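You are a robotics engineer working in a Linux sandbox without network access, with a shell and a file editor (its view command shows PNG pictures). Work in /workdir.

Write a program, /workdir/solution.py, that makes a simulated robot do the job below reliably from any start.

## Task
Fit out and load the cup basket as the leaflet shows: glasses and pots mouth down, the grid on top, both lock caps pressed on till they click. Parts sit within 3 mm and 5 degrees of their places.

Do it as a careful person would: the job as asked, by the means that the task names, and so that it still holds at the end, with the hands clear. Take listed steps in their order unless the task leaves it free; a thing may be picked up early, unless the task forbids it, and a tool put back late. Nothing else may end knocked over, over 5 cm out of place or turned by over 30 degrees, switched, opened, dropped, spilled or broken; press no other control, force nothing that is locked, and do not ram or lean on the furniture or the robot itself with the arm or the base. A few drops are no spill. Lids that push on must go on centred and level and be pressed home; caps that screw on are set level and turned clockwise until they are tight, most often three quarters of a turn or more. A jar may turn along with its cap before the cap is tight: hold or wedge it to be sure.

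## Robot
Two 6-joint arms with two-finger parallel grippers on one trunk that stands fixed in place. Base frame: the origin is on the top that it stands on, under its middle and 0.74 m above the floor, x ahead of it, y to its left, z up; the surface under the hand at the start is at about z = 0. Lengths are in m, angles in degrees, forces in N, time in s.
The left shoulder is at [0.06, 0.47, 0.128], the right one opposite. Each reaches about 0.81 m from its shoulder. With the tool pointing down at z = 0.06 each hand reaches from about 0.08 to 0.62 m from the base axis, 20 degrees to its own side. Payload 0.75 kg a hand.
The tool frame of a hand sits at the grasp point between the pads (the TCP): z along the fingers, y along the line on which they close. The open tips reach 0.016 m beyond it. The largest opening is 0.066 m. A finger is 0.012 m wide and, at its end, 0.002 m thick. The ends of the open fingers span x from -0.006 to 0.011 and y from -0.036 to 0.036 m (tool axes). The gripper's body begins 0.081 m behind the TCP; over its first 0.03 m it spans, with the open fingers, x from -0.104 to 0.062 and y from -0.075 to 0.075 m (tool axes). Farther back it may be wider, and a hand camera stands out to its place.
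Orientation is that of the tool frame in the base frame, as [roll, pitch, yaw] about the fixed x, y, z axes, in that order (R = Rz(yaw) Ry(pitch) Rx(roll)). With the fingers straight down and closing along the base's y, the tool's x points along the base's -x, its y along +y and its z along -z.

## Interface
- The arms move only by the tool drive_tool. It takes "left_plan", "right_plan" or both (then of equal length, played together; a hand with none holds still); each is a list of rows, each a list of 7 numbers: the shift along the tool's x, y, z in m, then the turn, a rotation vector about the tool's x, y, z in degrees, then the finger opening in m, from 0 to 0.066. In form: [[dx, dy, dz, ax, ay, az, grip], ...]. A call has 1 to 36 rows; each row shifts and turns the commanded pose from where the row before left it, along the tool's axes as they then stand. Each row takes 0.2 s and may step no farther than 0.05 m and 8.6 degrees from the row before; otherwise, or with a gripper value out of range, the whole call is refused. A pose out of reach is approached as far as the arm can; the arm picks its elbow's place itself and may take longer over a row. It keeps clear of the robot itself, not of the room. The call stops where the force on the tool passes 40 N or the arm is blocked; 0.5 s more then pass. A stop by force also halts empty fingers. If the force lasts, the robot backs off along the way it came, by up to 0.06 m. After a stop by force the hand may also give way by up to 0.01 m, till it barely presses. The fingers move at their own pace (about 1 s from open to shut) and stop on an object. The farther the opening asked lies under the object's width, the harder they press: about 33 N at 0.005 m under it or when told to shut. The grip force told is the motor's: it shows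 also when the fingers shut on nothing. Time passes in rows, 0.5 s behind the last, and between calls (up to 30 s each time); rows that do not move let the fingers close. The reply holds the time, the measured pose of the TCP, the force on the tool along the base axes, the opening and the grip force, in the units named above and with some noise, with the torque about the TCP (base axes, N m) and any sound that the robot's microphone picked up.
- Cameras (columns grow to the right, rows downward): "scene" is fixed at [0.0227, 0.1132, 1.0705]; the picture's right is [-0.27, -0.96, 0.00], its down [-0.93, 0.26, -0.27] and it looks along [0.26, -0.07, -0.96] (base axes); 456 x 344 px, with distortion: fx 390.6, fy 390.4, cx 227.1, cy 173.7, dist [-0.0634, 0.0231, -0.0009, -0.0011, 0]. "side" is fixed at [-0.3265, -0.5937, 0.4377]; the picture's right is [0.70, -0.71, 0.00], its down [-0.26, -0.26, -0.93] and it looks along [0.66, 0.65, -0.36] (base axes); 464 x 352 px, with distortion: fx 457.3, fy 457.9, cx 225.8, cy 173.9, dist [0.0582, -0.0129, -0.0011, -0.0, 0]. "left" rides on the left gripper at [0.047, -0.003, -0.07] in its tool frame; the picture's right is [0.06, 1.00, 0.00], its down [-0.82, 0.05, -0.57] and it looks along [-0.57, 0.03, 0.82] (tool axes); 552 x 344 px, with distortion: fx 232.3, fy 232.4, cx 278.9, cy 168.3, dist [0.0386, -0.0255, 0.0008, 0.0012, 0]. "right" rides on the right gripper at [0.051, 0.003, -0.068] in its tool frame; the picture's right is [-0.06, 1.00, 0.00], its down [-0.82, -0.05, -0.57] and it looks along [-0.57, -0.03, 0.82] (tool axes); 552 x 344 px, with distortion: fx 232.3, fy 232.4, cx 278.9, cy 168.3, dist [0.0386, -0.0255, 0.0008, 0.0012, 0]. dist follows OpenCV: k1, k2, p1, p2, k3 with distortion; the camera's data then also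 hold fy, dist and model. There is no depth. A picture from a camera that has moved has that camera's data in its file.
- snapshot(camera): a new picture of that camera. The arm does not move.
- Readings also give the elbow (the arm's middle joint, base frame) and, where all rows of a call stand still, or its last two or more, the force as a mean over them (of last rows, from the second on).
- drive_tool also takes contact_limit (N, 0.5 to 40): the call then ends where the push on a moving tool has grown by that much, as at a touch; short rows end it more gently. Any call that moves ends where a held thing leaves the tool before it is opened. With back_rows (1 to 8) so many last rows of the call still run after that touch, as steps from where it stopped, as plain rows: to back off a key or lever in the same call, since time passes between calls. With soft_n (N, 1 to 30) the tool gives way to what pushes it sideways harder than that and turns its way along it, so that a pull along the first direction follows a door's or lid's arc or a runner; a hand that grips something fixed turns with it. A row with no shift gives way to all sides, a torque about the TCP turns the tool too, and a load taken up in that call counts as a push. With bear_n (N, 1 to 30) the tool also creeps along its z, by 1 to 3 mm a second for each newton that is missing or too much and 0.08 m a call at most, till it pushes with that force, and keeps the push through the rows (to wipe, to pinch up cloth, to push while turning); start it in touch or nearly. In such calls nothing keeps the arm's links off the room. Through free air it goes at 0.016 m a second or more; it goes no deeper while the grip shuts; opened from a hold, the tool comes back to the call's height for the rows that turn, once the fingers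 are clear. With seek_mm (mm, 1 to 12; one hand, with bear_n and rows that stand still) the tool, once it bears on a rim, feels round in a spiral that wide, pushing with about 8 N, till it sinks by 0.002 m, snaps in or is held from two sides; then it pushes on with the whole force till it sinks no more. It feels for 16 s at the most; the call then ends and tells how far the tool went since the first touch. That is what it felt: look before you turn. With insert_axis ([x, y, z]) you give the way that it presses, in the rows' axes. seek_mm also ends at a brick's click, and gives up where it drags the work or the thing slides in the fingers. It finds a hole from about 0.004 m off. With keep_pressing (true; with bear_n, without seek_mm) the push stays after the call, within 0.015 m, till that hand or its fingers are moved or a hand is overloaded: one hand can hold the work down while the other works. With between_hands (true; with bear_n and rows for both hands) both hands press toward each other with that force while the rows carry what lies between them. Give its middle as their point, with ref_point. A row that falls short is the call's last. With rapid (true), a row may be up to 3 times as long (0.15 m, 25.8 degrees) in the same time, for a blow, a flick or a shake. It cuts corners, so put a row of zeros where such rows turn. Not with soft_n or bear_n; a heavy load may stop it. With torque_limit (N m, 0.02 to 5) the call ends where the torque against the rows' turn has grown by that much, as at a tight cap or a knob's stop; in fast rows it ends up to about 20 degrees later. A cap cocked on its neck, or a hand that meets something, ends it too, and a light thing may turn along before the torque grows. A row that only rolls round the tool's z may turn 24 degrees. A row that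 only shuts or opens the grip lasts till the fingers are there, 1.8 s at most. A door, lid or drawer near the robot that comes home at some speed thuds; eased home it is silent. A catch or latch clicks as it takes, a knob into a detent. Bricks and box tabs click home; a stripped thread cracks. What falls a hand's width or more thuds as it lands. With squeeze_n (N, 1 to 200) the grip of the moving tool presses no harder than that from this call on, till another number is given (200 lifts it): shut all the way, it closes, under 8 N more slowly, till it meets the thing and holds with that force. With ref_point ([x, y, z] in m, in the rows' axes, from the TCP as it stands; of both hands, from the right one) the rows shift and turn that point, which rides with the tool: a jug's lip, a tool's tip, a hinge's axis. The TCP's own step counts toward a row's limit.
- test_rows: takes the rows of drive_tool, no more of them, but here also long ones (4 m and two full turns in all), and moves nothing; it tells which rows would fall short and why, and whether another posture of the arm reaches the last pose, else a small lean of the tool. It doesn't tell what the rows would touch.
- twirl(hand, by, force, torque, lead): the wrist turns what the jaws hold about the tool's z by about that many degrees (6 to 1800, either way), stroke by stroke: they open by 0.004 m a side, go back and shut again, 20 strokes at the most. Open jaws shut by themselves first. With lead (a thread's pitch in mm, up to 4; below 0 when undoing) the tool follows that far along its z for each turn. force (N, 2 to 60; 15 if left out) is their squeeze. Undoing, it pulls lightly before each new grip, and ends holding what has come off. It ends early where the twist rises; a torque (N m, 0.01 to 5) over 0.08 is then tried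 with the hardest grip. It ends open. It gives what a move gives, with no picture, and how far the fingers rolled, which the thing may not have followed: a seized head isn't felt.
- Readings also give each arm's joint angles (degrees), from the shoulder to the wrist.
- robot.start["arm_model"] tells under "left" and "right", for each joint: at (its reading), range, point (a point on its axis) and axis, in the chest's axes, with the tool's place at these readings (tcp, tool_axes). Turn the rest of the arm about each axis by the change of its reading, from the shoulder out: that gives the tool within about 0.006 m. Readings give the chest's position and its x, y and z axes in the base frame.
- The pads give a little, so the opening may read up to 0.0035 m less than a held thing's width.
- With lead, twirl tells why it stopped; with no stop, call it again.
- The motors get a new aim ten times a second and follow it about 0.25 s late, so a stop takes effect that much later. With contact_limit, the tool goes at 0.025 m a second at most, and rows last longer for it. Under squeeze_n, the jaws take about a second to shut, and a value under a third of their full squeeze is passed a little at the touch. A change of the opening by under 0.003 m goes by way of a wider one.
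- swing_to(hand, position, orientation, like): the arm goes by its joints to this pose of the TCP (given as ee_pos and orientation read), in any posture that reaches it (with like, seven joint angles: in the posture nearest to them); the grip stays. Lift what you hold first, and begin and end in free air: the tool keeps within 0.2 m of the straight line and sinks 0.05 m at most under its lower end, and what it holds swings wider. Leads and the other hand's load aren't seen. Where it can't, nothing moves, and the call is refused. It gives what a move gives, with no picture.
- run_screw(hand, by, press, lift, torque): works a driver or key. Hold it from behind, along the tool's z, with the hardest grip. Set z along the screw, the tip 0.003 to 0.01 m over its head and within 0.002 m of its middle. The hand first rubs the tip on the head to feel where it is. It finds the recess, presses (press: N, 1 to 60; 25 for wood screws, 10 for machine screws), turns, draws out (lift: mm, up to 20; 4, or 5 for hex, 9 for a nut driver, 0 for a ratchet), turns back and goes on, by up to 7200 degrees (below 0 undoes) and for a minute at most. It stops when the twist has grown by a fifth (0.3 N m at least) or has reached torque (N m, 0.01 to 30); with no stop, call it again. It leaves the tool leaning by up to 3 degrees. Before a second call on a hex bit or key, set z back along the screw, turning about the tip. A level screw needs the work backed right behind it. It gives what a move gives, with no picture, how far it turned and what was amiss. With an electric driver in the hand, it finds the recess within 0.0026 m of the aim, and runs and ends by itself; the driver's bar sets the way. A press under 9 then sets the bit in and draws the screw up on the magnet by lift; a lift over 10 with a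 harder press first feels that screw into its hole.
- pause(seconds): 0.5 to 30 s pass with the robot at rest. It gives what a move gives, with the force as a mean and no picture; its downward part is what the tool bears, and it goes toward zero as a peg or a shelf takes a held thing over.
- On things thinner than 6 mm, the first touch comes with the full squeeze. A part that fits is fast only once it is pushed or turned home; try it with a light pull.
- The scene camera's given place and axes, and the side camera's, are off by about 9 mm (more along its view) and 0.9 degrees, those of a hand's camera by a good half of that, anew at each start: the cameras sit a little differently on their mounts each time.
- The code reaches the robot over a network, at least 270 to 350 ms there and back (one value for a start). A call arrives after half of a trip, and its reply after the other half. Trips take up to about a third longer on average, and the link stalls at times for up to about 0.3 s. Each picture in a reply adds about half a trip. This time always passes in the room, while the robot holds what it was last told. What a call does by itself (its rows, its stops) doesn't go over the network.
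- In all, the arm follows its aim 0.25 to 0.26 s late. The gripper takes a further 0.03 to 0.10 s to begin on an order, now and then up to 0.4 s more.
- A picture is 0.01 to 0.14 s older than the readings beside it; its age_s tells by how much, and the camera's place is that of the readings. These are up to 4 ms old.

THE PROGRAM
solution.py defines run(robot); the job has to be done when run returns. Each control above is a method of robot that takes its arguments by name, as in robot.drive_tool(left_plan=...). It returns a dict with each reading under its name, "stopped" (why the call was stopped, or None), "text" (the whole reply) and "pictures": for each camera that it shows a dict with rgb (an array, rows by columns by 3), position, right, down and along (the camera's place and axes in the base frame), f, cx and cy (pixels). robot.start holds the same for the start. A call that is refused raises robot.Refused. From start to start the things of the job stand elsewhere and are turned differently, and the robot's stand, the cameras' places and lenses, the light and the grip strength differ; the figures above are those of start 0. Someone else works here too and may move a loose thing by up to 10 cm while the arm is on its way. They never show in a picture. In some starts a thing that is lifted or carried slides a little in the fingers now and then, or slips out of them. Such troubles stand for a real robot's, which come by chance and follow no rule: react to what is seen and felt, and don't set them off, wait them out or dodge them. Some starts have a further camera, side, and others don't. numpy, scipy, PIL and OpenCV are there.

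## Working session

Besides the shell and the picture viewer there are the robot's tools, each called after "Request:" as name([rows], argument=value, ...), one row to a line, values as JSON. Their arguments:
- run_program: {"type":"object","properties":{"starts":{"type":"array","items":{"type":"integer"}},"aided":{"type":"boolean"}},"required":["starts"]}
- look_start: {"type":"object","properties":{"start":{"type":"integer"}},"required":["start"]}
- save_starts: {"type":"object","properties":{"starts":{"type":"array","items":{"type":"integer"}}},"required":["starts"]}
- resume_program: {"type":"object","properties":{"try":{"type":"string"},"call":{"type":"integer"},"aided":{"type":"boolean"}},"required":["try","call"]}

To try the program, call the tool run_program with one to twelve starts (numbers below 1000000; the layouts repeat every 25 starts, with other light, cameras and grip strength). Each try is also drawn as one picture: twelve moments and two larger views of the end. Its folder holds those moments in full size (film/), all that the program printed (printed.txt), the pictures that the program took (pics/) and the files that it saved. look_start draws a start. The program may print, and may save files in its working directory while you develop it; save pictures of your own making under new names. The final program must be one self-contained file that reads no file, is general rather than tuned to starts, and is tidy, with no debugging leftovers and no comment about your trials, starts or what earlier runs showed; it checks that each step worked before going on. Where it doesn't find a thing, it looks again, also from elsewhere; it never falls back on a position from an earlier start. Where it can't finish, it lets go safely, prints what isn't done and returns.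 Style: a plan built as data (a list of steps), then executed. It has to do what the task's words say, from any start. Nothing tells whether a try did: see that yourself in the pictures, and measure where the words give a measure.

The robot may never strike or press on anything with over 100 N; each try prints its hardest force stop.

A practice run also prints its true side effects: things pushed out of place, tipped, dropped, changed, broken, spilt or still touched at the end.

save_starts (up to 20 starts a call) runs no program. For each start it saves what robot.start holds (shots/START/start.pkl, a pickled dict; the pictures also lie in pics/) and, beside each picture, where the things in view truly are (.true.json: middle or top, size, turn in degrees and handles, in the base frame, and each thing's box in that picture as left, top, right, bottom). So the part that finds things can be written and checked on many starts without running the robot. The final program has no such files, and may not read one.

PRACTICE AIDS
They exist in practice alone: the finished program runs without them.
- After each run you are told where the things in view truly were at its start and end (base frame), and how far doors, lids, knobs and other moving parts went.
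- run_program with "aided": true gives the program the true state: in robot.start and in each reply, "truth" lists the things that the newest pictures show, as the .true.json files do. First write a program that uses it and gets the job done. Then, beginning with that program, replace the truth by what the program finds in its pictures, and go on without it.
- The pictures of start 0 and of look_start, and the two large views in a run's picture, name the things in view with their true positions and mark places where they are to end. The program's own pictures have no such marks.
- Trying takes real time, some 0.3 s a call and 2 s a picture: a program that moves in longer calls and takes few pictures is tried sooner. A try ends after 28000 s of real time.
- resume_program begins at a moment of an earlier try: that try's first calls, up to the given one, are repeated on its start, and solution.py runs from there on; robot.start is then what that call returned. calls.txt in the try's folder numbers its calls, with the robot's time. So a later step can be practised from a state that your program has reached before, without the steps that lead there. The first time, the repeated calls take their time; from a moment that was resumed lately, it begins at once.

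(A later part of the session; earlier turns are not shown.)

```bash
cd /workdir && cat src/b_shapes.py; cat dev/show.py; ./py dev/show.py k=1.3 c=2 033_start80 s107 s108 s109 s110 s111 s112
```

```text
# ---------------------------------------------------------------- shapes
# An edge table has a row per point: place, tangent, and the way out of the body.

TABLE, RACK_TOP = 2.0, 7.0
FLOOR, RIM, POST_TOP, PIN_TOP, PIN_X, GRID_PLATE = 5.0, 41.6, 73.5, 92.0, 113.0, 6.0


def line(start, end, outward, spacing):
    start, end = np.array(start, float), np.array(end, float)
    length = norm(end - start)
    count = max(1, round(length / spacing))
    points = start + (np.arange(count)[:, None] + 0.5) / count * (end - start)
    return np.c_[points, np.tile(np.r_[(end - start) / length, outward], (count, 1))]


def border(corners, z, spacing, hole=False):
    """The edges of a level face whose corners run anticlockwise."""
    corners = [np.array([x, y, z]) for x, y in corners]
    return np.vstack([line(a, b, np.cross(b - a, -Z if hole else Z) / norm(b - a), spacing)
                      for a, b in zip(corners, corners[1:] + corners[:1])])


def oblong(half_x, half_y, x=0.0, y=0.0):
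    return [(x + i * half_x, y + j * half_y) for i, j in ((1, 1), (-1, 1), (-1, -1), (1, -1))]


def ring(radius, z, count, x=0.0, hole=False):
    angles = np.arange(count) * 2 * np.pi / count
    radial = np.c_[np.cos(angles), np.sin(angles), np.zeros(count)]
    return np.c_[radius * radial + (x, 0, z), np.cross(Z, radial), -radial if hole else radial]


def mesh(columns, rows, length, width, half_x, half_y, z):
    centres = lattice(((np.arange(columns) + 0.5) / columns - 0.5) * length,
                      ((np.arange(rows) + 0.5) / rows - 0.5) * width)
    return np.vstack([border(oblong(half_x, half_y, x, y), z, 20, hole=True) for x, y in centres])


def mirrored(boxes, axis):
    """The boxes (low corner, high corner) together with their mirror images."""
    boxes = np.array(boxes, float)
    return np.sort(np.concatenate([boxes, boxes * (1 - 2 * axis)]), axis=1)


# How a part is handled: the places for the pads, its width there, the opening to come with, how
# high over its place it may first touch, and how far off (x, y) it may be at that height.
Grip = namedtuple('Grip', 'points width opening entry play')


class Shape:
    """A kind of thing, with its origin under its middle.

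    `outline` is its edge table as seen from above, `boxes` are the room it takes up, `turns` are
    the turns about its axis that leave it the same, `fallen` are the poses in which it may rest
    after a fall, and `rim` is the shape without its holes.
    """
    turns = (0, 180)
    fallen = []

    def __init__(self, name, boxes, colour=None, outline=None, grip=None):
        self.name, self.colour, self.outline, self.grip = name, colour, outline, grip
        self.boxes = np.array(boxes, float)
        self.height = self.boxes[:, 1, 2].max()
        spacing = 12 if self.height < 100 else 25
        self.cloud = np.vstack([
            lattice(*[np.linspace(a, b, 1 + int(np.ceil((b - a - 4) / spacing))) for a, b in zip(*box)])
            for box in self.boxes])
        self.corners = np.vstack([lattice(*box.T) for box in self.boxes])
        self.radius = norm(self.cloud[:, :2], axis=1).max()
        self.rim = self

    def edges(self, eye):
        """The edges that show from a point given in the shape's frame."""
        return self.outline


class Divider(Shape):
    """An upright plate with a grip tab and two half slots, open upward or downward."""

    def __init__(self, name, colour, half, slot, slots_up):
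        def notch(z, way):
            return [(slot + way * x, z + way * depth)
                    for x, depth in ((-4.6, 0), (-2.6, 3), (-2.6, 16), (2.6, 16), (2.6, 3), (4.6, 0))]

        corners = [(half, 0), (half, 32)]
        corners = (corners + notch(32, -1) if slots_up else notch(0, 1) + corners) + [(18, 32), (14, 46)]
        corners += [(-x, z) for x, z in reversed(corners)]
        self.profile = border(corners, 0, 3.5)[:, [0, 2, 1, 3, 5, 4, 6, 8, 7]]
        top = np.vstack([border(oblong((half - 18) / 2, 2, side * (half + 18) / 2), 32, 4) for side in (1, -1)])
        super().__init__(name, [((-half, -2, 0), (half, 2, 32)), ((-16, -2, 32), (16, 2, 46))],
                         colour, top, grip=Grip([(0, 0, 34)], 4, 20, 37, (0.6, 1.5)))

    def edges(self, eye):
        """A face seen at a grazing angle shows no colour, so it counts as turned away."""
        found = []
        for face in (Y, -Y):
            rows = self.profile + np.r_[2 * face, 0, 0, 0, face]
            sight = eye - rows[:, :3]
            facing = sight @ face > 0.2 * norm(sight, axis=1)
            found.append(rows[facing != ((sight * self.profile[:, 6:]).sum(1) > 0)])
        return np.vstack(found)


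class Perforated(Shape):
    """A thing with a mesh of holes that lie `pitch` apart."""

    def __init__(self, name, boxes, colour, outline, holes, pitch, thickness, grip):
        super().__init__(name, boxes, colour, outline, grip)
        self.pitch, self.thickness, self.holes = pitch, thickness, []
        self.rim = copy.copy(self)
        self.holes = holes

    def edges(self, eye):
        """Where a side faces the eye, its lower edge bounds the colour."""
        rows = np.vstack([self.outline, *self.holes])
        rows[((eye - rows[:, :3]) * rows[:, 6:]).sum(1) > 0, 2] -= self.thickness
        return rows


class Round(Shape):
    """A body with a profile of (radius, height) pairs.

    The outer `fade` mm of its sides show no colour. At the ring `crease`, its top stands out from its side.
    A `bore` of that radius shows dark in its underside.
    """
    turns = tuple(range(0, 360, 15))

    def __init__(self, name, colour, profile, fade, grip, crease=None, bore=None):
        self.profile, self.fade, self.crease, self.bore = profile, fade, crease, bore
        foot, head, height = profile[0][0], profile[1][0], profile[-1][1]
        half = (foot + head) / 2
        super().__init__(name, [((-half, -half, 0), (half, half, height))], colour, ring(*profile[-2], 48), grip)
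        self.cloud = np.vstack([ring(r, z, 16)[:, :3] for r, z in np.linspace((foot, 0), (head, height), 4)])
        self.radius = foot
        taper = np.arctan2(foot - head, profile[1][1])
        lying = shift(-height / 2, 0, foot * np.cos(taper)) @ turn(Y, 90 + np.degrees(taper))
        self.fallen = [turn(Z, degrees) @ lying for degrees in self.turns]
        if height < 2 * foot:
            self.fallen.append(shift(z=height) @ turn(Y, 180))

    def edges(self, eye):
        found, facing_below = [], eye[2] < 0
        for (foot, low), (head, high) in zip(self.profile, self.profile[1:]):
            slope = (foot - head) / (high - low)
            rows = ring(foot, low, 48)
            facing = ((eye - rows[:, :3]) * (rows[:, 6:] + slope * Z)).sum(1) > 0
            rows[:, 8] = slope if low else -1
            found.append(rows[facing != facing_below])
            facing_below = facing
            cosine = (foot - slope * (eye[2] - low)) / max(norm(eye[:2]), 1e-6)
            for side in (1, -1) if abs(cosine) < 0.7 and not low else ():
                radial = spin(Z * (np.arctan2(eye[1], eye[0]) + side * np.arccos(cosine)))[:, 0]
                found.append(line((foot - self.fade) * radial, (head - self.fade) * radial + high * Z, radial, foot / 6))
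        if self.crease:
            rows = ring(*self.crease, 48)
            found.append(rows[((eye - rows[:, :3]) * rows[:, 6:]).sum(1) > 0])
        if self.bore and eye[2] < -0.35 * norm(eye):
            found.append(ring(self.bore, 0, 32, hole=True))
        top = ring(*self.profile[-1], 48)
        top[:, 8] = 1
        return np.vstack(found + [top[facing_below != (eye[2] > self.height)]])


def finger_shape(opening):
    """The outlines of the fingers as the hand's camera sees them, in the tool frame."""
    strokes = (((-2.4, 0.25, 13), (-21.6, 5.62, -40), -Y), ((9.05, 3.03, 13), (18, 22.94, -32), X),
               ((6.1, -0.05, 15.65), (-0.9, -0.09, 15.56), -Y))
    one = np.vstack([line(a, b, outward, 2) for a, b, outward in strokes])
    one[:, 1] += opening / 2
    return Shape('fingers', [((0, 0, 900), (4, 4, 904))], 'dark', np.vstack([one, one * np.tile((1, -1, 1), 3)]))


@functools.lru_cache(maxsize=None)
def hand_shape(opening):
    """The room that a hand takes up, in the tool frame."""
    finger = np.array([((-4, 0, 8), (11, 5, 16)), ((-7, 0, 0), (12, 9, 8)), ((-12, 1, -15), (15, 15, 0)),
                       ((-27, 3, -81), (28, 26, -15))]) + Y * opening / 2
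    body = [((30, -18, -111), (62, 18, -64)), ((-45, -75, -150), (45, 75, -81)),
            ((-110, -32, -170), (0, 32, -81)), ((-40, -45, -240), (40, 45, -150))]
    return Shape('hand', np.concatenate([mirrored(finger, Y), body]))


def grid_shape(name, z, under=()):
    """The grid with its underside at that height, on top of some boxes."""
    top = z + GRID_PLATE
    boxes = [((-x, -y, z), (x, y, top)) for x, y in ((102, 88), (113, 58), (124, 28))]
    corners = [(124, -25), (124, 25), (102, 88), (-102, 88), (-124, 25), (-124, -25), (-102, -88), (102, -88)]
    holes = [mesh(14, 12, 188, 160, 4.47, 4.47, top)] + [ring(4.6, top, 16, x, True) for x in (PIN_X, -PIN_X)]
    return Perforated(name, [*boxes, ((-30, -7, z), (30, 7, z + 33)), *under], 'blue', border(corners, top, 4),
                      holes, (188 / 14, 160 / 12), GRID_PLATE, Grip([(0, 0, z + 17)], 14, 36, 19, (1, 1)))


BASKET = Perforated(
    'basket',
    np.concatenate([mirrored([((-104, 94, 0), (104, 98, RIM))], Y),
                    mirrored([((100, -98, 0), (104, 98, RIM)), ((103, -22, 0), (122, 22, POST_TOP)),
                              ((PIN_X - 4, -4, POST_TOP), (PIN_X + 4, 4, PIN_TOP))], X)]),
    'pale',
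    np.vstack([border(oblong(104, 98), RIM, 5), border(oblong(100, 94), RIM, 5, hole=True)]
              + [border(oblong(9.5, 22, x), POST_TOP, 4) for x in (112.5, -112.5)]),
    [mesh(18, 16, 200, 188, 3.3, 3.6, FLOOR)], (200 / 18, 188 / 16), 0,
    Grip([(PIN_X, 0, 58)], 44, 62, 10, (2, 2)))
GRID = grid_shape('grid', 0)
COVERED_BASKET = grid_shape('covered basket', POST_TOP, BASKET.boxes)
LONG_DIVIDER = Divider('long divider', 'blue', 99, 34, slots_up=True)
CROSS_DIVIDER = Divider('cross divider', 'yellow', 93, 32, slots_up=False)
CREAM_POT = Round('cream pot', 'grey', ((24, 0), (18.9, 54.5), (17.8, 57), (15.3, 58.1)), 0.1,
                  Grip([(0, 0, 43), (0, 0, 47)], 40.5, 58, 46, (1, 1)), crease=(18.65, 56.4))
SAUCE_POT = Round('sauce pot', 'grey', ((24, 0), (19, 53.2), (18.2, 55.2), (16.2, 56)), 0.35,
                  Grip([(0, 0, 43), (0, 0, 47)], 40.5, 58, 46, (1, 1)), crease=(18.9, 54.3))
GLASS = Round('shot glass', 'green', ((24.1, 0), (17.15, 60.1), (16.75, 61.1), (15.75, 61.5)), 0.35,
              Grip([(0, 0, 46), (0, 0, 52)], 38.5, 58, 46, (1, 1)), crease=(17.25, 59.8))
CAP = Round('lock cap', 'red', ((10.9, 0), (10.9, 11.7), (9.1, 17.9)), 0.0,
            Grip([(0, 0, 11)], 21.5, 40, 13, (0.7, 0.7)), bore=3.7)
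LEAFLET = Shape('leaflet', [((-10, -218, 0), (-6, 218, 330))], 'paper',
                np.vstack([line((0, -210, 0), (0, 210, 0), -Z, 5)]
                          + [line(210 * side, 210 * side + 200 * Z, side, 5) for side in (Y, -Y)]))
LEAFLET_LEAN = 30
RACK = Shape('rack', [((-68, -22, -5), (68, 22, 14))])
MAST = Shape('mast', [((-50, -50, 0), (50, 50, 50)), ((-50, -30, 50), (30, 30, 400))])
ARM_BASE = Shape('arm base', [((-100, -95, 0), (95, 95, 20)), ((-60, -60, 20), (60, 60, 170))])
POTS = (CREAM_POT, SAUCE_POT)
CUPS = (*POTS, GLASS)
DIVIDERS = (LONG_DIVIDER, CROSS_DIVIDER)
STOCK = {GRID: 1, LONG_DIVIDER: 2, CROSS_DIVIDER: 2, GLASS: 3, CREAM_POT: 3, SAUCE_POT: 3, CAP: 2}


class Thing:
    """A shape at a pose. Pictures bore out `support` of its edge points, which is the share `quality`."""

    def __init__(self, shape, frame, quality=1.0, support=0):
        self.shape, self.frame, self.quality, self.support = shape, frame, quality, support

    @property
    def middle(self):
        return carry(self.frame, self.shape.height / 2 * Z)


# show.py [k=1.4] [c=2] run fit fit sN ... run2 ...
from w import *
ims=[];k=1.4;c=2
for a in sys.argv[1:]:
    if a[:2]=='k=': k=float(a[2:])
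    elif a[:2]=='c=': c=int(a[2:])
    elif '_' in a: R=Run(a)
    elif a[0]=='s':
        im=cv2.resize(R.shot(int(a[1:])).picture['rgb'][::-1,::-1],None,fx=k,fy=k,interpolation=cv2.INTER_CUBIC);cv2.putText(im,R.d[5:]+' '+a,(4,16),0,.5,(255,255,0),1);ims.append(im)
    else: ims+=R.ims(int(a),k)
mont(ims,'v/a.png',c)
```

View /workdir/v/a.png

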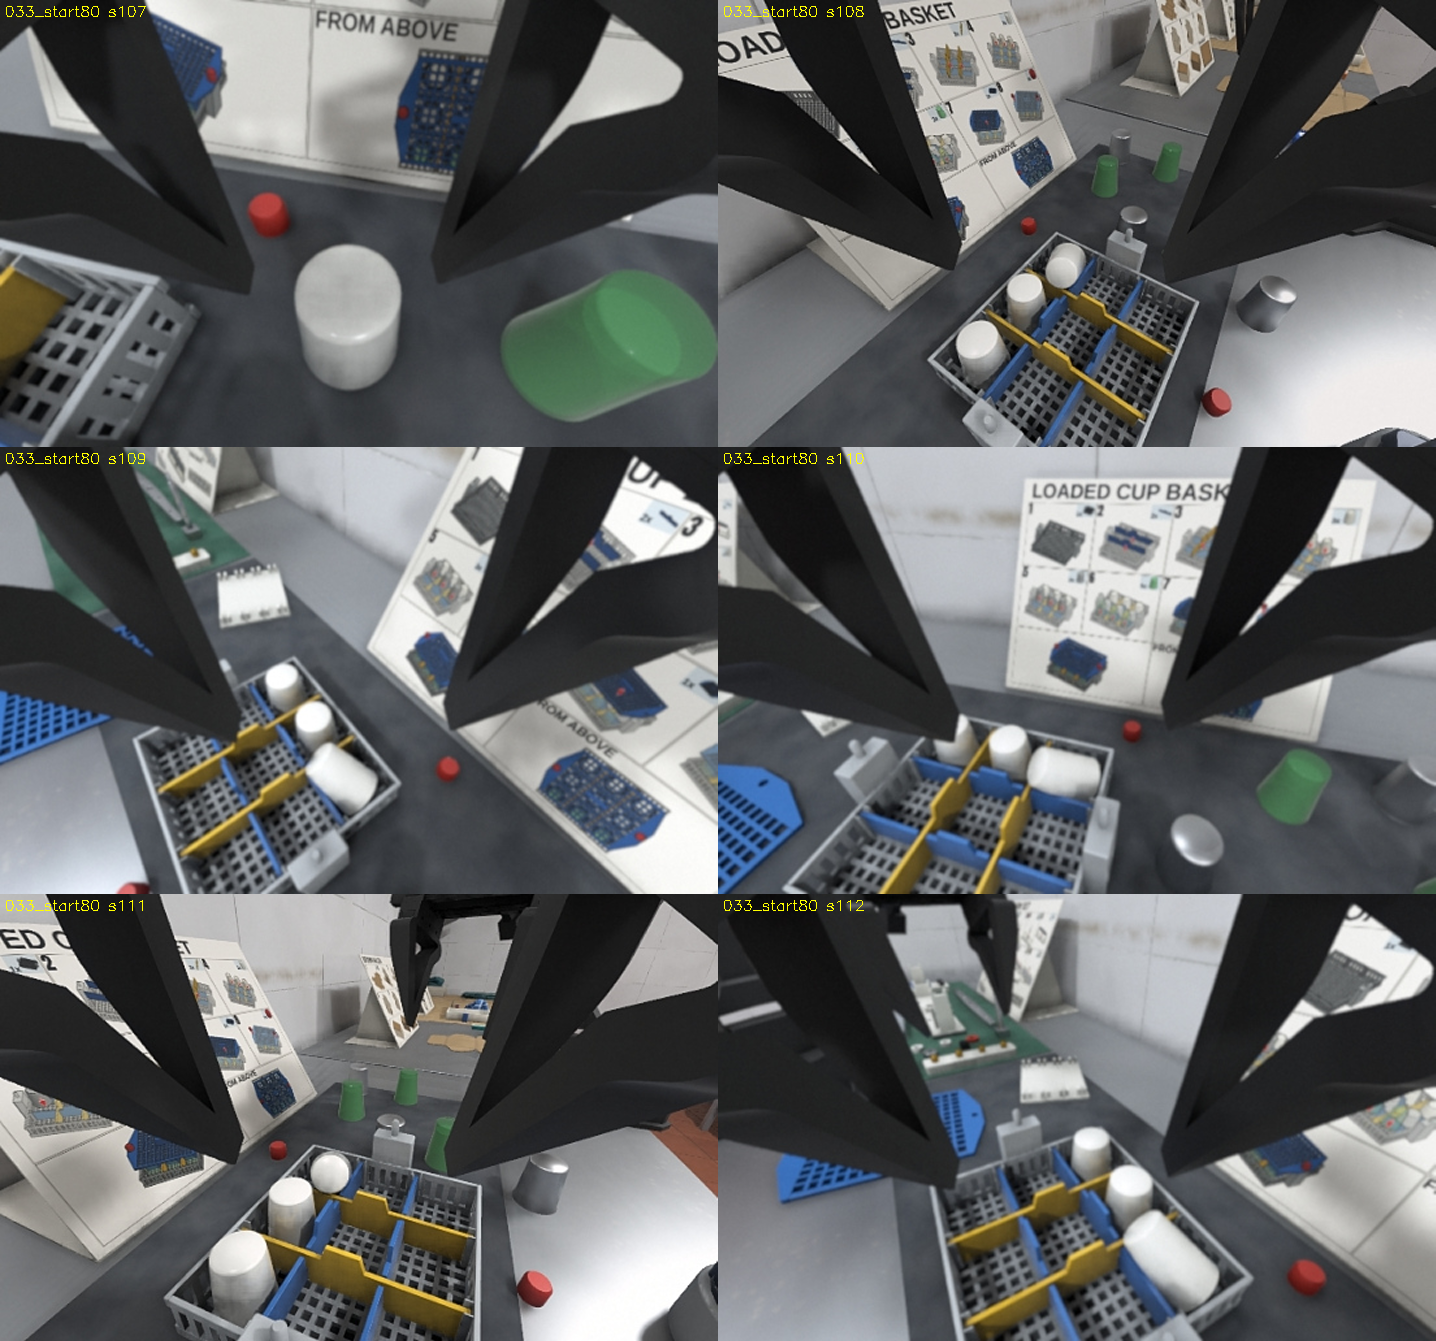

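```bash
cd /workdir && cat src/c_vision.py src/a_geometry.py
```

```text
# ---------------------------------------------------------------- vision

# A shape is brighter than its surroundings in its channel; in 'grey' it may be darker too.
CHANNELS = {
    'grey': lambda r, g, b: (r + g + b) / 3,
    'dark': lambda r, g, b: -(r + g + b) / 3,
    'pale': lambda r, g, b: np.minimum(r + g, g + b) / 2 - abs(r - b) / 4,
    'paper': lambda r, g, b: 2 * r + 2 * g - 3.5 * b,
    'blue': lambda r, g, b: np.maximum(b - r, 0),
    'yellow': lambda r, g, b: np.maximum(np.minimum(r, g) - b, 0),
    'green': lambda r, g, b: np.maximum(2 * g - r - b - abs(r - b) / 2, -10),
    'red': lambda r, g, b: np.maximum(np.minimum(r - g, r - 2 * g + b), 0),
}
FINGER_HULLS = ([(8.7, 0, 15.8), (-1.6, 0, 15.8), (8.7, 2.2, 15.8), (18.6, 24.5, -35), (-28, 7.5, -58), (18, 6, -58)],
                [(18, 5, -35), (18.6, 25, -35), (27, 23, -47), (29, 22, -53), (26, 22, -60), (19, 22, -62),
                 (27, 6, -47), (-28, 7.5, -60)])


def sample(image, pixels):
    flat = pixels.reshape(len(pixels), -1, 2).astype(np.float32)
    values = cv2.remap(image, flat, None, cv2.INTER_LINEAR, borderMode=cv2.BORDER_REPLICATE)
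    return values.reshape(pixels.shape[:-1] + image.shape[2:])


def hidden(eye, points, things):
    """Which points lie behind one of the things, seen from the eye."""
    result = np.zeros(len(points), bool)
    for thing in things:
        local = inv(thing.frame)
        starts = carry(local, points).T
        rays = carry(local, eye)[:, None] - starts + 1e-9
        skin = 1 / norm(rays, axis=0)
        for low, high in thing.shape.boxes:
            a, b = (low[:, None] - starts) / rays, (high[:, None] - starts) / rays
            result |= np.minimum(np.maximum(a, b).min(0), 1) > np.maximum(np.minimum(a, b).max(0), skin)
    return result


class Shot:
    """A picture with the pose of its camera."""

    def __init__(self, picture, frame=None):
        self.picture = picture
        self.frame = self.told_frame(picture) if frame is None else frame
        rgb = picture['rgb'].astype(np.float32)
        few = rgb[::4, ::4].reshape(-1, 3) + 1
        brightness = few.mean(1)
        plain = (brightness > np.percentile(brightness, 30)) & (few.max(1) < 250) & (np.ptp(few, axis=1) < 0.3 * brightness)
        cast = np.median(few[plain] / brightness[plain, None], axis=0) if plain.any() else np.ones(3, np.float32)
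        self.rgb = rgb / cast
        self.blocked = np.ones(rgb.shape[:2], np.uint8)
        self.blocked[4:-4, 4:-4] = 0
        self.covers = []
        self.channels, self.fields = {}, {}

    @staticmethod
    def told_frame(picture):
        axes = np.array([picture['right'], picture['down'], picture['along']], float).T
        return pose(Rotation.from_matrix(axes).as_matrix(), 1000 * np.array(picture['position']))

    @property
    def eye(self):
        return self.frame[:3, 3]

    def block_fingers(self, tool, opening):
        mask = np.zeros_like(self.blocked)
        for hull, side in itertools.product(FINGER_HULLS, (1, -1)):
            corners = (np.array(hull) + Y * opening / 2) * (1, side, 1)
            points = np.vstack([corners + share * (corner - corners) for corner in corners for share in (0, 0.25, 0.5)])
            pixels = np.clip(self.project(carry(tool, points)), -2000, 2000).astype(np.int32)
            cv2.fillConvexPoly(mask, cv2.convexHull(pixels), 1)
        self.blocked |= cv2.dilate(mask, np.ones((7, 7), np.uint8))

    def project(self, points):
        local = (points - self.eye) @ self.frame[:3, :3]
        depth = np.maximum(local[..., 2], 1)
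        x, y = local[..., 0] / depth, local[..., 1] / depth
        lens = self.picture
        k1, k2, p1, p2 = lens.get('dist', (0, 0, 0, 0))[:4]
        r2 = np.minimum(x * x + y * y, 2.6)
        gain = 1 + k1 * r2 + k2 * r2 * r2 + 2 * p1 * np.clip(y, -2, 2) + 2 * p2 * np.clip(x, -2, 2)
        return np.stack([lens['f'] * (x * gain + p2 * r2) + lens['cx'],
                         lens.get('fy', lens['f']) * (y * gain + p1 * r2) + lens['cy']], -1)

    def shows(self, pixels):
        height, width = self.blocked.shape
        rows = np.clip(pixels[..., 1], 0, height - 1).astype(int)
        return self.blocked[rows, np.clip(pixels[..., 0], 0, width - 1).astype(int)] == 0

    def channel(self, colour):
        if colour not in self.channels:
            self.channels[colour] = cv2.GaussianBlur(CHANNELS[colour](*cv2.split(self.rgb)), (0, 0), 0.6)
        return self.channels[colour]

    def field(self, colour, blur):
        if (colour, blur) not in self.fields:
            self.fields[colour, blur] = edge_field(self.channel(colour), colour, blur, self.blocked == 0)
        return self.fields[colour, blur]

    def edges(self, shape, frame):
        return shape.edges(carry(inv(frame), self.eye))

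    def visible_edges(self, shape, frame, covers=()):
        rows = self.edges(shape, frame)
        rows = rows[self.shows(self.project(carry(frame, rows[:, :3])))]
        covers = [*covers, *self.covers] + ([Thing(shape, frame)] if isinstance(shape, Perforated) else [])
        return rows[~hidden(self.eye, carry(frame, rows[:, :3]), covers)]

    def trace(self, rows, frame):
        """The pixels and outward normals of an edge table at a pose."""
        pixels, ahead, outside = (self.project(carry(frame, rows[:, :3] + 0.1 * step))
                                  for step in (0, rows[:, 3:6], rows[:, 6:]))
        return pixels, outward_normals(ahead - pixels, outside - pixels)

    def agreement(self, colour, rows, frames, blur):
        """How well an edge table agrees with the picture at poses near the first one, summed over its rows."""
        if not len(rows):
            return np.zeros(len(frames))
        ways = unsigned(self.trace(rows, frames[0])[1] @ (1, 1j), colour)
        pixels = self.project(rows[:, :3] @ frames[:, :3, :3].transpose(0, 2, 1) + frames[:, None, :3, 3])
        values = sample(self.field(colour, blur), pixels)
        return values[..., 0] @ ways.real + values[..., 1] @ ways.imag

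    def edge_offsets(self, colour, pixels, normals, span):
        """How far along each normal the likeliest edge lies (pixels); nan where there is none."""
        steps = np.arange(-span - 1, span + 1.01, 0.5)
        probes = pixels[:, None] + steps[:, None] * normals[:, None]
        sideways = (normals[:, ::-1] * (1, -1))[:, None]
        profile = sum(sample(self.channel(colour), probes + k * sideways) for k in (-1, 0, 1)) / 3
        fall = profile[:, :-2] - profile[:, 2:]
        if colour == 'grey':
            fall = abs(fall)
        before, here, after, steps = fall[:, :-2], fall[:, 1:-1], fall[:, 2:], steps[2:-2]
        merit = np.where((here >= before) & (here > after) & (here > 2.5), here, 0) ** 0.5
        best = (np.arange(len(pixels)), (merit * np.exp(-0.5 * (steps / span) ** 2)).argmax(1))
        bend = np.minimum(before[best] - 2 * here[best] + after[best], -1e-6)
        return np.where(merit[best] > 0, steps[best[1]] + 0.25 * (before[best] - after[best]) / bend, np.nan)


def outward_normals(tangents, outward):
    normals = tangents[:, 1::-1] * (1, -1)
    normals /= norm(normals, axis=1)[:, None] + 1e-12
    return normals * np.sign((normals * outward[:, :2]).sum(1))[:, None]


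def edge_field(image, colour, blur, mask):
    """Per pixel, the way out of the bright side as a vector whose length saturates with contrast."""
    smooth = cv2.GaussianBlur(image, (0, 0), blur)
    slope = -(cv2.Sobel(smooth, -1, 1, 0) + 1j * cv2.Sobel(smooth, -1, 0, 1)) / 8
    ways = unsigned(slope / (abs(slope) + 2.5 / blur), colour) * mask
    return np.dstack([ways.real, ways.imag]).astype(np.float32)


def unsigned(ways, colour):
    """Directions with their angle doubled where either side of an edge may be the bright one."""
    return ways * ways / (abs(ways) + 1e-9) if colour == 'grey' else ways


def sweep(shot, shape, guess, span, swivels=(0,), count=1, grain=1.0):
    """Slide and swivel the outline about the guess; the best (score, pose) pairs, best first."""
    rows = shape.outline
    level = np.median(carry(guess, rows[:, :3])[:, 2])
    centre = np.r_[guess[:2, 3], level]
    cell = grain * max(norm(shot.eye - centre) / shot.picture['f'], shape.radius / 100)

    def flattened(points):
        return (shot.eye + (points - shot.eye) * ((level - shot.eye[2]) / (points[:, 2:] - shot.eye[2])))[:, :2]

    stencils = []
    for degrees in swivels:
        points, ahead, outside = (flattened(carry(swivelled(guess, degrees), rows[:, :3] + 0.1 * step))
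                                  for step in (0, rows[:, 3:6], rows[:, 6:]))
        ways = unsigned(outward_normals(ahead - points, outside - points) @ (1, 1j), shape.colour)
        stencils.append((np.round((points - centre[:2]) / cell).astype(int), ways))
    margin, slide = max(abs(cells).max() for cells, _ in stencils), int(span / cell) + 1
    ticks = np.arange(-margin - slide, margin + slide + 1) * cell
    pixels = shot.project(np.stack(np.broadcast_arrays(ticks, ticks[:, None], 0), -1) + centre)
    field = edge_field(sample(shot.channel(shape.colour), pixels), shape.colour, 1.0, shot.shows(pixels))
    scores = np.full((2 * slide + 1,) * 2, -1, np.float32)
    angles = np.zeros_like(scores)
    for degrees, (cells, ways) in zip(swivels, stencils):
        stencil = np.zeros((2 * margin + 1, 2 * margin + 1, 2), np.float32)
        np.add.at(stencil, (cells[:, 1] + margin, cells[:, 0] + margin), np.c_[ways.real, ways.imag] / len(ways))
        score = cv2.matchTemplate(field, stencil, cv2.TM_CCORR)
        angles[score > scores] = degrees
        scores = np.maximum(score, scores)
    peaks = []
    for _ in range(count):
        row, column = np.unravel_index(scores.argmax(), scores.shape)
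        frame = shift((column - slide) * cell, (row - slide) * cell) @ swivelled(guess, angles[row, column])
        peaks.append((float(scores[row, column]), frame))
        covered = (carry(frame, shape.cloud)[:, :2] - centre[:2]) / cell + slide
        hull = cv2.convexHull(np.vstack([covered, (column, row)]).astype(np.int32))
        cv2.fillConvexPoly(scores, hull, -1)
        cv2.polylines(scores, [hull], True, -1, int(16 / cell) + 1)
    return peaks


def agreement(shots, shape, frames, covers, blur):
    """How well the edge points of poses near the first one agree with the pictures, summed up, and how many show."""
    frames = np.array(frames)
    tables = [shot.visible_edges(shape, frames[0], covers) for shot in shots]
    tables = [rows[::1 + len(rows) // 300 * 2] for rows in tables]
    return sum(shot.agreement(shape.colour, rows, frames, blur) for shot, rows in zip(shots, tables)), sum(map(len, tables))


def best_of(shots, shape, frames, covers=(), lead=0.0):
    """Of poses near the first one, the one that agrees best with the pictures; the first has a lead."""
    scores, _ = agreement(shots, shape, frames, covers, 1.5)
    scores[0] += lead
    return frames[scores.argmax()]


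def presence(shots, thing, covers=()):
    """How clearly the pictures show the thing, up to 1."""
    scores, count = agreement(shots, thing.shape, [thing.frame], covers, 1.0)
    return scores[0] / max(count, 20)


def adjust(sightings, slack, spans):
    """Find the values with which shapes lie best on the edges in pictures.

    A sighting is a shot, a shape, its pose as a function of the values, and what may cover it.
    `slack` is how far each value may be from zero. Returns the values and, for each sighting,
    how many of its edge points were found and how many should show.
    """
    def misses(values):
        return [((shot.project(carry(pose_at(values), points)) - targets) * normals).sum(1)
                for (shot, _, pose_at, _), (points, targets, normals) in zip(sightings, matches)]

    values, stiffness = np.zeros(len(slack)), np.diag(1 / np.square(slack))
    for span in spans:
        matches, visible = [], []
        for shot, shape, pose_at, covers in sightings:
            rows = shot.visible_edges(shape, pose_at(values), covers)
            pixels, normals = shot.trace(rows, pose_at(values))
            offsets = shot.edge_offsets(shape.colour, pixels, normals, span) if len(rows) else np.zeros(0)
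            found = ~np.isnan(offsets)
            matches.append((rows[found, :3], (pixels + offsets[:, None] * normals)[found], normals[found]))
            visible.append(len(rows))
        errors = np.concatenate(misses(values))
        slopes = np.stack([np.concatenate(misses(values + step)) - errors for step in 0.01 * np.eye(len(slack))], 1) / 0.01
        for _ in range(4):
            weighted = slopes.T / (1 + (3 * errors / span) ** 2) / 0.6 ** 2
            step = -np.linalg.solve(weighted @ slopes + stiffness, weighted @ errors + stiffness @ values)
            values, errors = values + step, errors + slopes @ step
    return values, np.array([(abs(errors) < 0.8).sum() for errors in misses(values)]), np.array(visible)


def twisted(frame, twist, pivot=(0, 0, 0)):
    """The pose moved by a twist about a pivot, both given in its own frame."""
    return frame @ shift(*pivot) @ from_twist(twist) @ shift(*np.negative(pivot))


def fit(shots, shape, guess, slack, covers=(), spans=(3, 2, 1.5), pivot=(0, 0, 0)):
    """Refine a pose that may be off by the twist `slack`."""
    twist, found, visible = adjust([(shot, shape, lambda twist: twisted(guess, twist, pivot), covers) for shot in shots],
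                                   slack, spans)
    return Thing(shape, twisted(guess, twist, pivot), found.sum() / max(visible.sum(), 0.2 * len(shape.outline)), found.sum())


def slid(frame, slides):
    """Copies of the pose, slid along its own axes."""
    frames = np.tile(frame, (len(slides), 1, 1))
    frames[:, :3, 3] = carry(frame, slides)
    return frames


def around_zero(low, high, step):
    return np.r_[0:high + step / 2:step, -step:low - step / 2:-step]


def nudged(frame, along, across, step):
    """The pose, followed by copies that are slid on the level, along its y and square to it."""
    base = shift(*frame[:3, 3]) @ turn(Z, bearing(frame[:, 1]) - 90)
    slides = lattice(around_zero(-along, along, step), around_zero(-across, across, step), (0,))
    return slid(base, slides) @ inv(base) @ frame


def scan(shots, shape, stances, spot, span):
    """The poses on the table around a spot at which the pictures hint at a round shape, best first."""
    step = 1.7 * norm(shots[0].eye - (*spot, 0)) / shots[0].picture['f']
    slides, ticks = nudged(shift(z=TABLE), 9 * step, 9 * step, step), around_zero(-span, span, 19 * step)
    peaks = []
    for tile, stance in itertools.product(lattice(ticks, ticks) + spot, stances):
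        frames = shift(*tile) @ slides @ stance
        tables = [shot.edges(shape, frames[0])[::2] for shot in shots]
        scores = sum(shot.agreement(shape.colour, rows, frames, 1.5) / len(rows) for shot, rows in zip(shots, tables))
        if scores.max() > 0.3 * len(shots):
            peaks.append((scores.max(), frames[scores.argmax()]))
    hints = []
    for _, frame in sorted(peaks, key=lambda peak: -peak[0]):
        if all(apart(frame, hint) > 8 or frame[:, 2] @ hint[:, 2] < 0.9 for hint in hints):
            hints.append(frame)
            yield frame


def track_mesh(shot, shape, guess, covers):
    """Fit a perforated thing close to the guess; its rim tells the true fit from one that is a mesh off."""
    frame = best_of([shot], shape, nudged(guess, 6, 6, 1), covers)
    frame = fit([shot], shape, frame, (2, 2, 3, 10, 10, 10), covers, spans=(4, 3, 2)).frame
    meshes = [frame @ shift(*slide) for slide in lattice((0, -1, 1), (0, -1, 1)) * shape.pitch]
    frame = best_of([shot], shape.rim, meshes, covers, lead=4)
    return fit([shot], shape, frame, (1, 1, 1, 5, 5, 5), covers, spans=(2, 1.5))


"""Fit out and load the cup basket as its leaflet shows.

Every part has an edge model that is fitted to the pictures. The arms first calibrate
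themselves on the basket. Each step of PLAN then finds a part, picks it up, measures how it
sits in the fingers, sets it in its place and checks it there.

Lengths are in mm. A pose is a 4 x 4 matrix; a twist is a shift (mm) and a turn (mrad).
"""
import contextlib
import copy
import functools
import itertools
from collections import namedtuple

import cv2
import numpy as np
from scipy.optimize import least_squares
from scipy.spatial.transform import Rotation

cv2.setNumThreads(1)


class Trouble(Exception):
    """Something did not go as planned; the step has to be looked at anew."""


# ---------------------------------------------------------------- poses

norm = np.linalg.norm
inv = np.linalg.inv
X, Y, Z = np.eye(3)


def pose(rotation, position=(0, 0, 0)):
    result = np.eye(4)
    result[:3, :3] = rotation
    result[:3, 3] = position
    return result


def shift(x=0.0, y=0.0, z=0.0):
    return pose(np.eye(3), (x, y, z))


def spin(vector):
    """The rotation matrix of a rotation vector in radians."""
    return cv2.Rodrigues(np.asarray(vector, float))[0]


def turn(axis, degrees):
    return pose(spin(axis * np.radians(degrees)))


def from_twist(twist):
    return pose(spin(twist[3:] / 1000), twist[:3])


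def to_twist(frame):
    return np.r_[frame[:3, 3], 1000 * Rotation.from_matrix(frame[:3, :3]).as_rotvec()]


def carry(frame, points):
    return np.asarray(points) @ frame[:3, :3].T + frame[:3, 3]


def bearing(vector):
    return np.degrees(np.arctan2(vector[1], vector[0]))


def wrapped(degrees, period=360):
    return (degrees + period / 2) % period - period / 2


def tilt(frame):
    return np.degrees(np.arccos(np.clip(frame[2, 2], -1, 1)))


def upright(frame):
    return tilt(frame) < 30


def apart(first, second):
    """How far two poses lie apart, seen from above."""
    return norm(first[:2, 3] - second[:2, 3])


def levelled(frame, z):
    return shift(frame[0, 3], frame[1, 3], z) @ turn(Z, bearing(frame[:, 0]))


def swivelled(frame, degrees):
    """The pose turned about the vertical through its own origin."""
    return pose(spin(Z * np.radians(degrees)) @ frame[:3, :3], frame[:3, 3])


def lattice(*axes):
    return np.array(list(itertools.product(*axes)), float)
```

```bash
cd /workdir && grep -h "TROUBLE" runs/033_start93/log.txt; ./lg 033_start93 770 900 150
```

```text
 704 TROUBLE the right arm stopped: stopped in row 1 (right hand): the held thing left the tool; the commanded pose is now the measured one
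 748 TROUBLE the right arm stopped: stopped in row 14 (right hand): the held thing left the tool; the commanded pose is now the measured one
 864 TROUBLE the fingers missed the shot glass
 915 TROUBLE the fingers missed the shot glass
 965 TROUBLE the fingers missed the shot glass
1015 TROUBLE the fingers missed the shot glass
1063 TROUBLE the fingers missed the shot glass
1196 TROUBLE something is in the way of the left hand
1296 TROUBLE the place of the grid is out of reach
1316 TROUBLE something is in the way of the left hand
1336 TROUBLE something is in the way of the left hand
 779    go left [302.6 146.2 198.8] [-42.  85.  99. -30.  54.  58.]
 783   pick right shot glass [ 442.8 -257.7    1.    30.     0.3] lean 10 at [ 0.  0. 46.] cost 10.9
 783    go right [ 412.7 -245.2  175.4] [33. 73. 82. -1. 71.  3.]
 786     fit#502 grasp shot glass[168] 90/99 [-1.6  0.7  4.  -3.8 -4.3 -0.1]
 786     presence shot glass 0.80
 789    settle right [-1.5  0.5 -0.7  0.6  2.2 -1.7] F [0.2 0.8 1.9]
 789     fit#503 grasp shot glass[168] 85/99 shot glass[169] 85/98 [ 0.2  0.2 -0.2  2.   0.  -0.4]
 789     fit#504 grasp shot glass[169] 86/98 [ 0.1  0.1 -0.1  0.2  0.1 -0. ]
 789     presence shot glass 0.76
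 790    settle right [-1.4  0.1 -0.3  0.6 -1.4 -4.2] F [ 2.9  2.1 -0.9]
 795    settle right [-0.6 -0.6 -0.2  1.1 -1.4 -0.9] F [4.3 2.4 0.1]
 796    grip right 0 37.1 F [ 0.9  0.6 -0.5]
 799    go right [242.   -5.8 133.4] [72. 53. 61. -9. 77. 59.]
 803     fit#508 found_near basket[170] 237/258 shot glass[170] 62/74 shot glass[171] 47/58 [-0.2 -0.2 -0.6  2.  -2.2 -1.5 -0.2 -0.1 -0.8  7.   5.8 -0
 803     fit#509 found_near basket[170] 236/259 shot glass[170] 63/74 shot glass[171] 48/58 [-0.2 -0.2 -0.6  1.8 -2.1 -1.4 -0.2 -0.1  0.7  7.   6.1 -0
 809    settle right [-0.1 -0.1 -0.3 -1.3 -1.6  1. ] F [ 2.4  7.7 -0.9]
 809     fit#513 found_near basket[172] 224/244 shot glass[172] 65/74 shot glass[173] 50/63 [-0.3 -0.1 -0.7  1.9 -1.5 -1.2  0.1 -0.   0.  -0.4  3.3  0
 809     fit#514 found_near basket[172] 224/244 shot glass[172] 65/74 shot glass[173] 50/63 [-0.3 -0.1 -0.7  1.9 -1.5 -1.2  0.1 -0.   0.  -0.4  3.3  0
 814    settle right [ 0.4 -0.5  0.2 -5.6  0.3  0.8] F [-0.2  1.4  1.3]
 814     fit#518 found_near basket[174] 180/202 shot glass[174] 53/62 shot glass[175] 25/31 [ 0.4  0.7 -0.4  1.2 -1.5 -1.5 -0.3 -0.   0.2  1.8 -7.3  0
 814     fit#519 found_near basket[174] 180/202 shot glass[174] 53/62 shot glass[175] 25/31 [ 0.4  0.7 -0.4  1.2 -1.5 -1.5 -0.3 -0.   0.2  1.8 -7.3  0
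 814   miss [-0.2  0.   4.   6.9 -8.   0.4] F [-0.2  1.4  1.3] pad [ 0.5  0.1 46.6] w 37.1
 821    settle right [-0.   0.4  0.2 -0.5  0.7  0.9] F [-2.6 -5.7 -1.2]
 821     fit#523 found_near basket[176] 186/201 shot glass[176] 54/63 shot glass[177] 25/31 [ 0.7  0.1 -0.3  1.7 -2.2 -2.4 -0.1  0.  -0.   0.4  0.6 -0
 821     fit#524 found_near basket[176] 186/201 shot glass[176] 54/63 shot glass[177] 25/31 [ 0.7  0.1 -0.3  1.7 -2.2 -2.4 -0.1  0.  -0.   0.4  0.6 -0
 821   miss [0.  0.7 4.5 1.8 3.2 1.1] F [-2.6 -5.7 -1.2] pad [ 0.6  0.1 46.6] w 37.1
 832    settle right [ 0.3  0.2  0.3 -1.  -1.4 -3.1] F [ 0.6  2.4 -1.9]
 832     fit#528 found_near basket[178] 181/201 shot glass[178] 57/65 shot glass[179] 22/29 [ 0.4  0.8 -0.2  2.5 -0.8 -1.5  0.1  0.  -0.   0.6  1.4 -0
 832     fit#529 found_near basket[178] 181/201 shot glass[178] 57/65 shot glass[179] 22/29 [ 0.4  0.8 -0.2  2.5 -0.8 -1.5  0.1  0.  -0.   0.6  1.4 -0
 832   miss [ 0.3  0.4  4.2 -1.3  0.8  2.3] F [ 0.6  2.4 -1.9] pad [ 0.5  0.1 46.6] w 37.1
 836    grip right 45.1 45.0 F [1.7 2.8 0.1]
 840    grip right 66.0 66.1 F [ 0.  -0.4 -2.7]
 840     fit#533 check basket[180] 224/242 shot glass[180] 78/93 shot glass[181] 46/64 [-0.2  0.9 -0.6  3.  -0.4 -1.6 -1.4  1.   0.2  5.2 -1.3  0.1]
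 840     fit#534 check basket[180] 229/250 shot glass[180] 77/93 shot glass[181] 46/64 [-0.2  0.9 -0.6  3.1 -0.7 -1.8  0.1 -0.4  0.2  5.8 -1.1  0.1]
 840     presence shot glass 0.76
 840   CHECK shot glass [-1.1  0.1  1.   2.2 -0.9  1.7] True
 840 STEP shot glass (68, -64, 5.0, 0) cpu 54
 840    go left [279.9 432.9 227.9] [-10. 104. 104.   0.  91. -10.]
 849   pick right shot glass [ 288.3 -207.1   27.6  -75.    96.6] lean 92 at [ 0.   0.  24.6] cost 24.6
 849    go right [ 254.8 -176.1  154. ] [ 59.  76.  90.  -3.  79. -44.]
 853     fit#535 grasp shot glass[182] 70/101 [-0.4  1.5 -0.1 29.2  6.4  0. ]
 853     presence shot glass 0.79
 856    settle right [ 0.3 -0.7 -2.3  3.4 -4.5  1.5] F [0.4 0.9 1. ]
 856     fit#536 grasp shot glass[182] 73/101 shot glass[183] 67/100 [ 0.4 -0.6  0.5 -7.6  6.4 -0. ]
 856     fit#537 grasp shot glass[183] 64/100 [ 0.  -0.1  0.1 -1.6  0.   0. ]
 856     presence shot glass 0.82
 857    settle right [ 0.8  0.3 -1.6  4.1 -5.7  5.5] F [-1.5 -2.7 -1.2]
 862    settle right [ 0.4 -0.3  0.   0.9  4.7  1.7] F [-0.1 -0.4  1.1]
 864    grip right 0 42.7 F [0.  0.  1.8]
 864 TROUBLE the fingers missed the shot glass
 866    grip right 50.7 50.8 F [-0.9 -0.9  0. ]
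 872    grip right 66.0 65.7 F [ 0.   0.4 -2.4]
 872    go right [ 279.9 -432.7  227.9] [ 10. 104. 104.   0.  91.  10.]
 876    go left [265.   81.8 278.1] [-62.  69.  57.  -0.  91.   1.]
 880    go left [279.9 432.9 227.9] [-10. 104. 104.   0.  91. -10.]
 884    go right [ 275.3 -226.6  275.6] [ 49.  81.  72.  -0. 104.  -0.]
 887    go right [ 171.  -237.7  244.9] [ 78. 104. 102. -17.  84.  65.]
 890 STEP shot glass (68, -64, 5.0, 0) cpu 64
 890   pick right shot glass [ 289.2 -207.4   25.5  104.8   97.3] lean 92 at [ 0.   0.  24.6] cost 28.8
 890    go right [ 306.2 -170.   152.3] [ 53.  69.  82.  -4.  81. 133.]
```

```bash
cd /workdir && ./lg 033_start93 1170 1198 150 | grep -v fit#; echo ...; ./lg 033_start93 1245 1400 150 | grep -v "fit#\|presence"; echo; echo 94; ./lg 033_start94 1070 1098 150 | grep -v "fit#"; echo 78;  ./lg 033_start78 835 861 150 | grep -v "fit#"
```

```text
1172    settle left [ 1.9  0.2  1.6 -1.3 -0.5 -1.6] F [ 1.3 -4.5 -2.2]
1176    settle left [ 1.6 -0.2  0.6  3.3  0.2 -3.3] F [ 2.1 -2.2 -2.3]
1178    grip left 0 42.1 F [ 1.4 -2.2  0.5]
1180 RELAY left [ 140. -120.    2.]
1180    go left [ 140.  -112.2   82.3] [ -80.   52.   81.  -24.   18. -150.]
1196 TROUBLE something is in the way of the left hand
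...
1250    grip right 43.5 43.4 F [-1.3  0.  -0.1]
1253    grip right 66.0 66.1 F [-0.2  0.3 -3.5]
1253   CHECK shot glass [ 1.6 -0.2  1.5  1.   1.8  0.7] True
1253 STEP grid (0, 0, 73.5, 0) cpu 110
1253    go right [267.1 -85.3 213.4] [62. 76. 80.  0. 67. -0.]
1258    go left [280.4 105.9 204.2] [-55.  81.  91. -11.  56.  24.]
1259   CHECK cream pot [-1.3  0.4  0.2 -2.5  0.8 -2.2] True
1259   CHECK cream pot [-0.9  0.7  0.1  6.4 -2.6 -0.3] True
1259   CHECK cream pot [ 0.8  0.5  0.1 -2.7 -5.7 -0.1] True
1259   CHECK sauce pot [ -0.2  -1.4   0.5 -20.7   8.4   0.6] True
1259   CHECK sauce pot [ -1.5  -0.7   0.5 -16.7  14.   -0.6] True
1259   CHECK sauce pot [  0.5  -0.6   0.4 -14.6  -5.6  -0.2] True
1259   CHECK shot glass [-0.9  0.4  1.5  2.3  5.9  0.2] True
1259   CHECK shot glass [-0.8  0.5  1.2  2.9  0.9 -0.3] True
1259   CHECK shot glass [1.1 0.1 1.4 4.5 4.8 0.3] True
1259    go left [279.9 432.9 227.9] [-10. 104. 104.   0.  91. -10.]
1265    go right [ 177.4 -110.7  174.2] [ 88.  90. 112. -46.  47.  76.]
1267    go left [303.4 -10.1 145.6] [-63.  38.  32.   0.  95.  27.]
1271   pick left grid [207.6 296.4   3.2  -4.3   0.7] lean 0 at [ 0.  0. 17.] cost 6.4
1271    go left [211.2 319.8 150.4] [-46. 104. 119.   1.  76. -42.]
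1279    settle left [ -1.7   0.1   2.7 -11.3  12.9   2.8] F [ 0.6 -0.8  2.6]
1281    settle left [ -1.   -0.3   3.4 -12.6  11.2   0.3] F [ 2.9 -3.9 -0.8]
1283    settle left [  0.   -0.3   0.9 -11.9  10.1  -0.7] F [0.1 0.1 1.6]
1285    grip left 0 13.3 F [ 2.1 -1.4  5.8]
1289    go left [302.7  -9.6 179.3] [-63.  36.  22.   0. 104.  27.]
1294    go left [302.9 -11.7 150.9] [-65.  24.   5.   4. 115.  27.]
1296 TROUBLE the place of the grid is out of reach
1296    go left [329.9 432.9 227.9] [-8. 95. 96.  0. 89. -8.]
1301    go right [264.4 -88.1 271.9] [62. 71. 61.  0. 89. -0.]
1304 STEP grid (0, 0, 73.5, 0) cpu 112
1304    go right [ 239.7 -135.9  195.6] [ 62.  94. 109.   1.  41.  -1.]
1306    go left [304.1  -2.3 186.8] [ -62.   45.   38.   -3.   91. -151.]
1310    go left [304.1  -2.4 150.8] [ -62.   46.   46.   -3.   84. -151.]
1316 TROUBLE something is in the way of the left hand
1318    go left [329.9 432.9 227.9] [-8. 95. 96.  0. 89. -8.]
1322    go right [264.8 -88.  271.7] [62. 70. 61.  0. 89. -0.]
1324 STEP grid (0, 0, 73.5, 0) cpu 112
1324    go right [ 240.  -135.8  195.6] [ 62.  94. 109.   1.  41.  -1.]
1326    go left [304.6  -2.3 186.7] [ -61.   45.   38.   -3.   91. -151.]
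1331    go left [304.6  -1.8 158.8] [ -62.   46.   44.   -3.   86. -151.]
1336 TROUBLE something is in the way of the left hand
1338    go left [329.9 432.9 227.9] [-8. 95. 96.  0. 89. -8.]
1342    go right [265.2 -87.8 271.7] [62. 70. 60.  0. 89. -0.]
1344 STEP grid (0, 0, 73.5, 0) cpu 113
1344    go right [ 239.8 -135.9  195.6] [ 62.  94. 109.   1.  41.  -1.]
1346    go left [304.3  -1.9 194.7] [ -62.   45.   35.   -3.   94. -151.]
1351    go left [304.2  -2.3 158.8] [ -62.   45.   43.   -3.   87. -151.]
1362    settle left [ 0.  -0.1  0.9 -1.2 -1.4 -1.3] F [ 4.4 -7.4  1.1]
1362   miss [-0.2 -0.7 21.8  1.4 -3.7  1. ] F [ 4.4 -7.4  1.1] pad [ 0.6 -0.  30.6] w 13.3
1365   miss [-0.4 -0.3  9.9  0.4 -1.5  2.5] F [ 3.7 -7.1 -0.3] pad [ 0.6 -0.  30.6] w 13.3
1368    grip left 21.299999999999997 21.2 F [-0.1 -0.2  1.9]
1373    grip left 66.0 66.1 F [ 0.8 -0.7  0.1]
1373   CHECK grid [1.8 0.2 0.5 0.9 7.  1.1] True
1373 STEP lock cap (-113.0, 0, 79.5, 0) cpu 114
1373    go left [279.9 432.9 227.9] [-10. 104. 104.   0.  91. -10.]
1378    go right [ 250.1 -117.6  244.2] [62. 88. 90.  0. 61. -1.]
1380   pick left lock cap [298.6 154.2   0.4 -90.    0.1] lean 10 at [ 0.  0. 11.] cost 16.5
1380    go left [323.6 173.9 139.9] [-45.  74.  90.  -8.  67.  48.]
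1386    settle left [ 1.5  1.1  5.2 10.8 14.2  2.8] F [ 0.8 -0.9  2. ]
1390    settle left [ 1.1 -0.3  4.3  5.5 10.9 -1.1] F [ 3.5 -3.7 -0.5]
1397    settle left [ 0.5 -0.   0.8 -0.5  2.   2.8] F [ 3.4 -3.5 -1.5]
1398    grip left 0 20.7 F [ 1.5 -1.3  0.4]
1400    go left [305.7 104.3 139.1] [-54.  66.  80.  -6.  68.  39.]

94
1070   pick left grid [257.  277.9   4.  -80.1   0.7] lean 20 at [ 0.  0. 17.] cost 8.7
1070    go left [274.3 321.6 144.7] [-23. 102. 120. -18.  62.  64.]
1075     presence grid 0.85
1078    settle left [ 1.6  0.4 -0.5 -0.1 12.9 -0.7] F [0.7 0.4 2.1]
1078     presence grid 0.86
1079    settle left [ 0.6  0.3  0.1 -1.  10.8  1.7] F [ 2.6 -0.9  0.9]
1083    settle left [ 0.8 -0.1  0.8  2.7  4.8  0.1] F [ 3.2 -2.1 -1.3]
1085    grip left 0 13.2 F [ 2.2 -3.3 -0.5]
1086    go left [407.   -2.1 180.8] [-50.  39.  30. -12.  83.  38.]
1090    go left [407.3  -1.9 144.7] [-50.  40.  38. -12.  76.  39.]
1096 TROUBLE something is in the way of the left hand
1098    go left [330.  434.5 227.9] [-8. 95. 96.  0. 89. -8.]
78
 836   pick right sauce pot [ 569.1 -276.    -1.2   45.     0.3] lean 28 at [ 0.  0. 47.] cost 21.2
 836    go right [ 511.1 -299.6  162.3] [ 15.  69.  84.  17.  52. -38.]
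 838     presence sauce pot 0.61
 841    settle right [-0.8 -0.9 -0.3  1.8  0.  -2.7] F [-4.5 -0.9 -0.4]
 841     presence sauce pot 0.63
 843    settle right [-0.9  0.  -0.1 -0.2  2.3 -7.6] F [-5.5 -1.4 -0.1]
 845    settle right [-0.7 -0.5 -0.5  4.8  0.8 -4.6] F [ 0.6 -0.1  1.8]
 847    grip right 0 38.0 F [ 0.4 -0.3  2.9]
 850    go right [421.2  54.2 133.3] [ 60.  33.  30. -17.  71.  38.]
 859 TROUBLE something is in the way of the right hand
```

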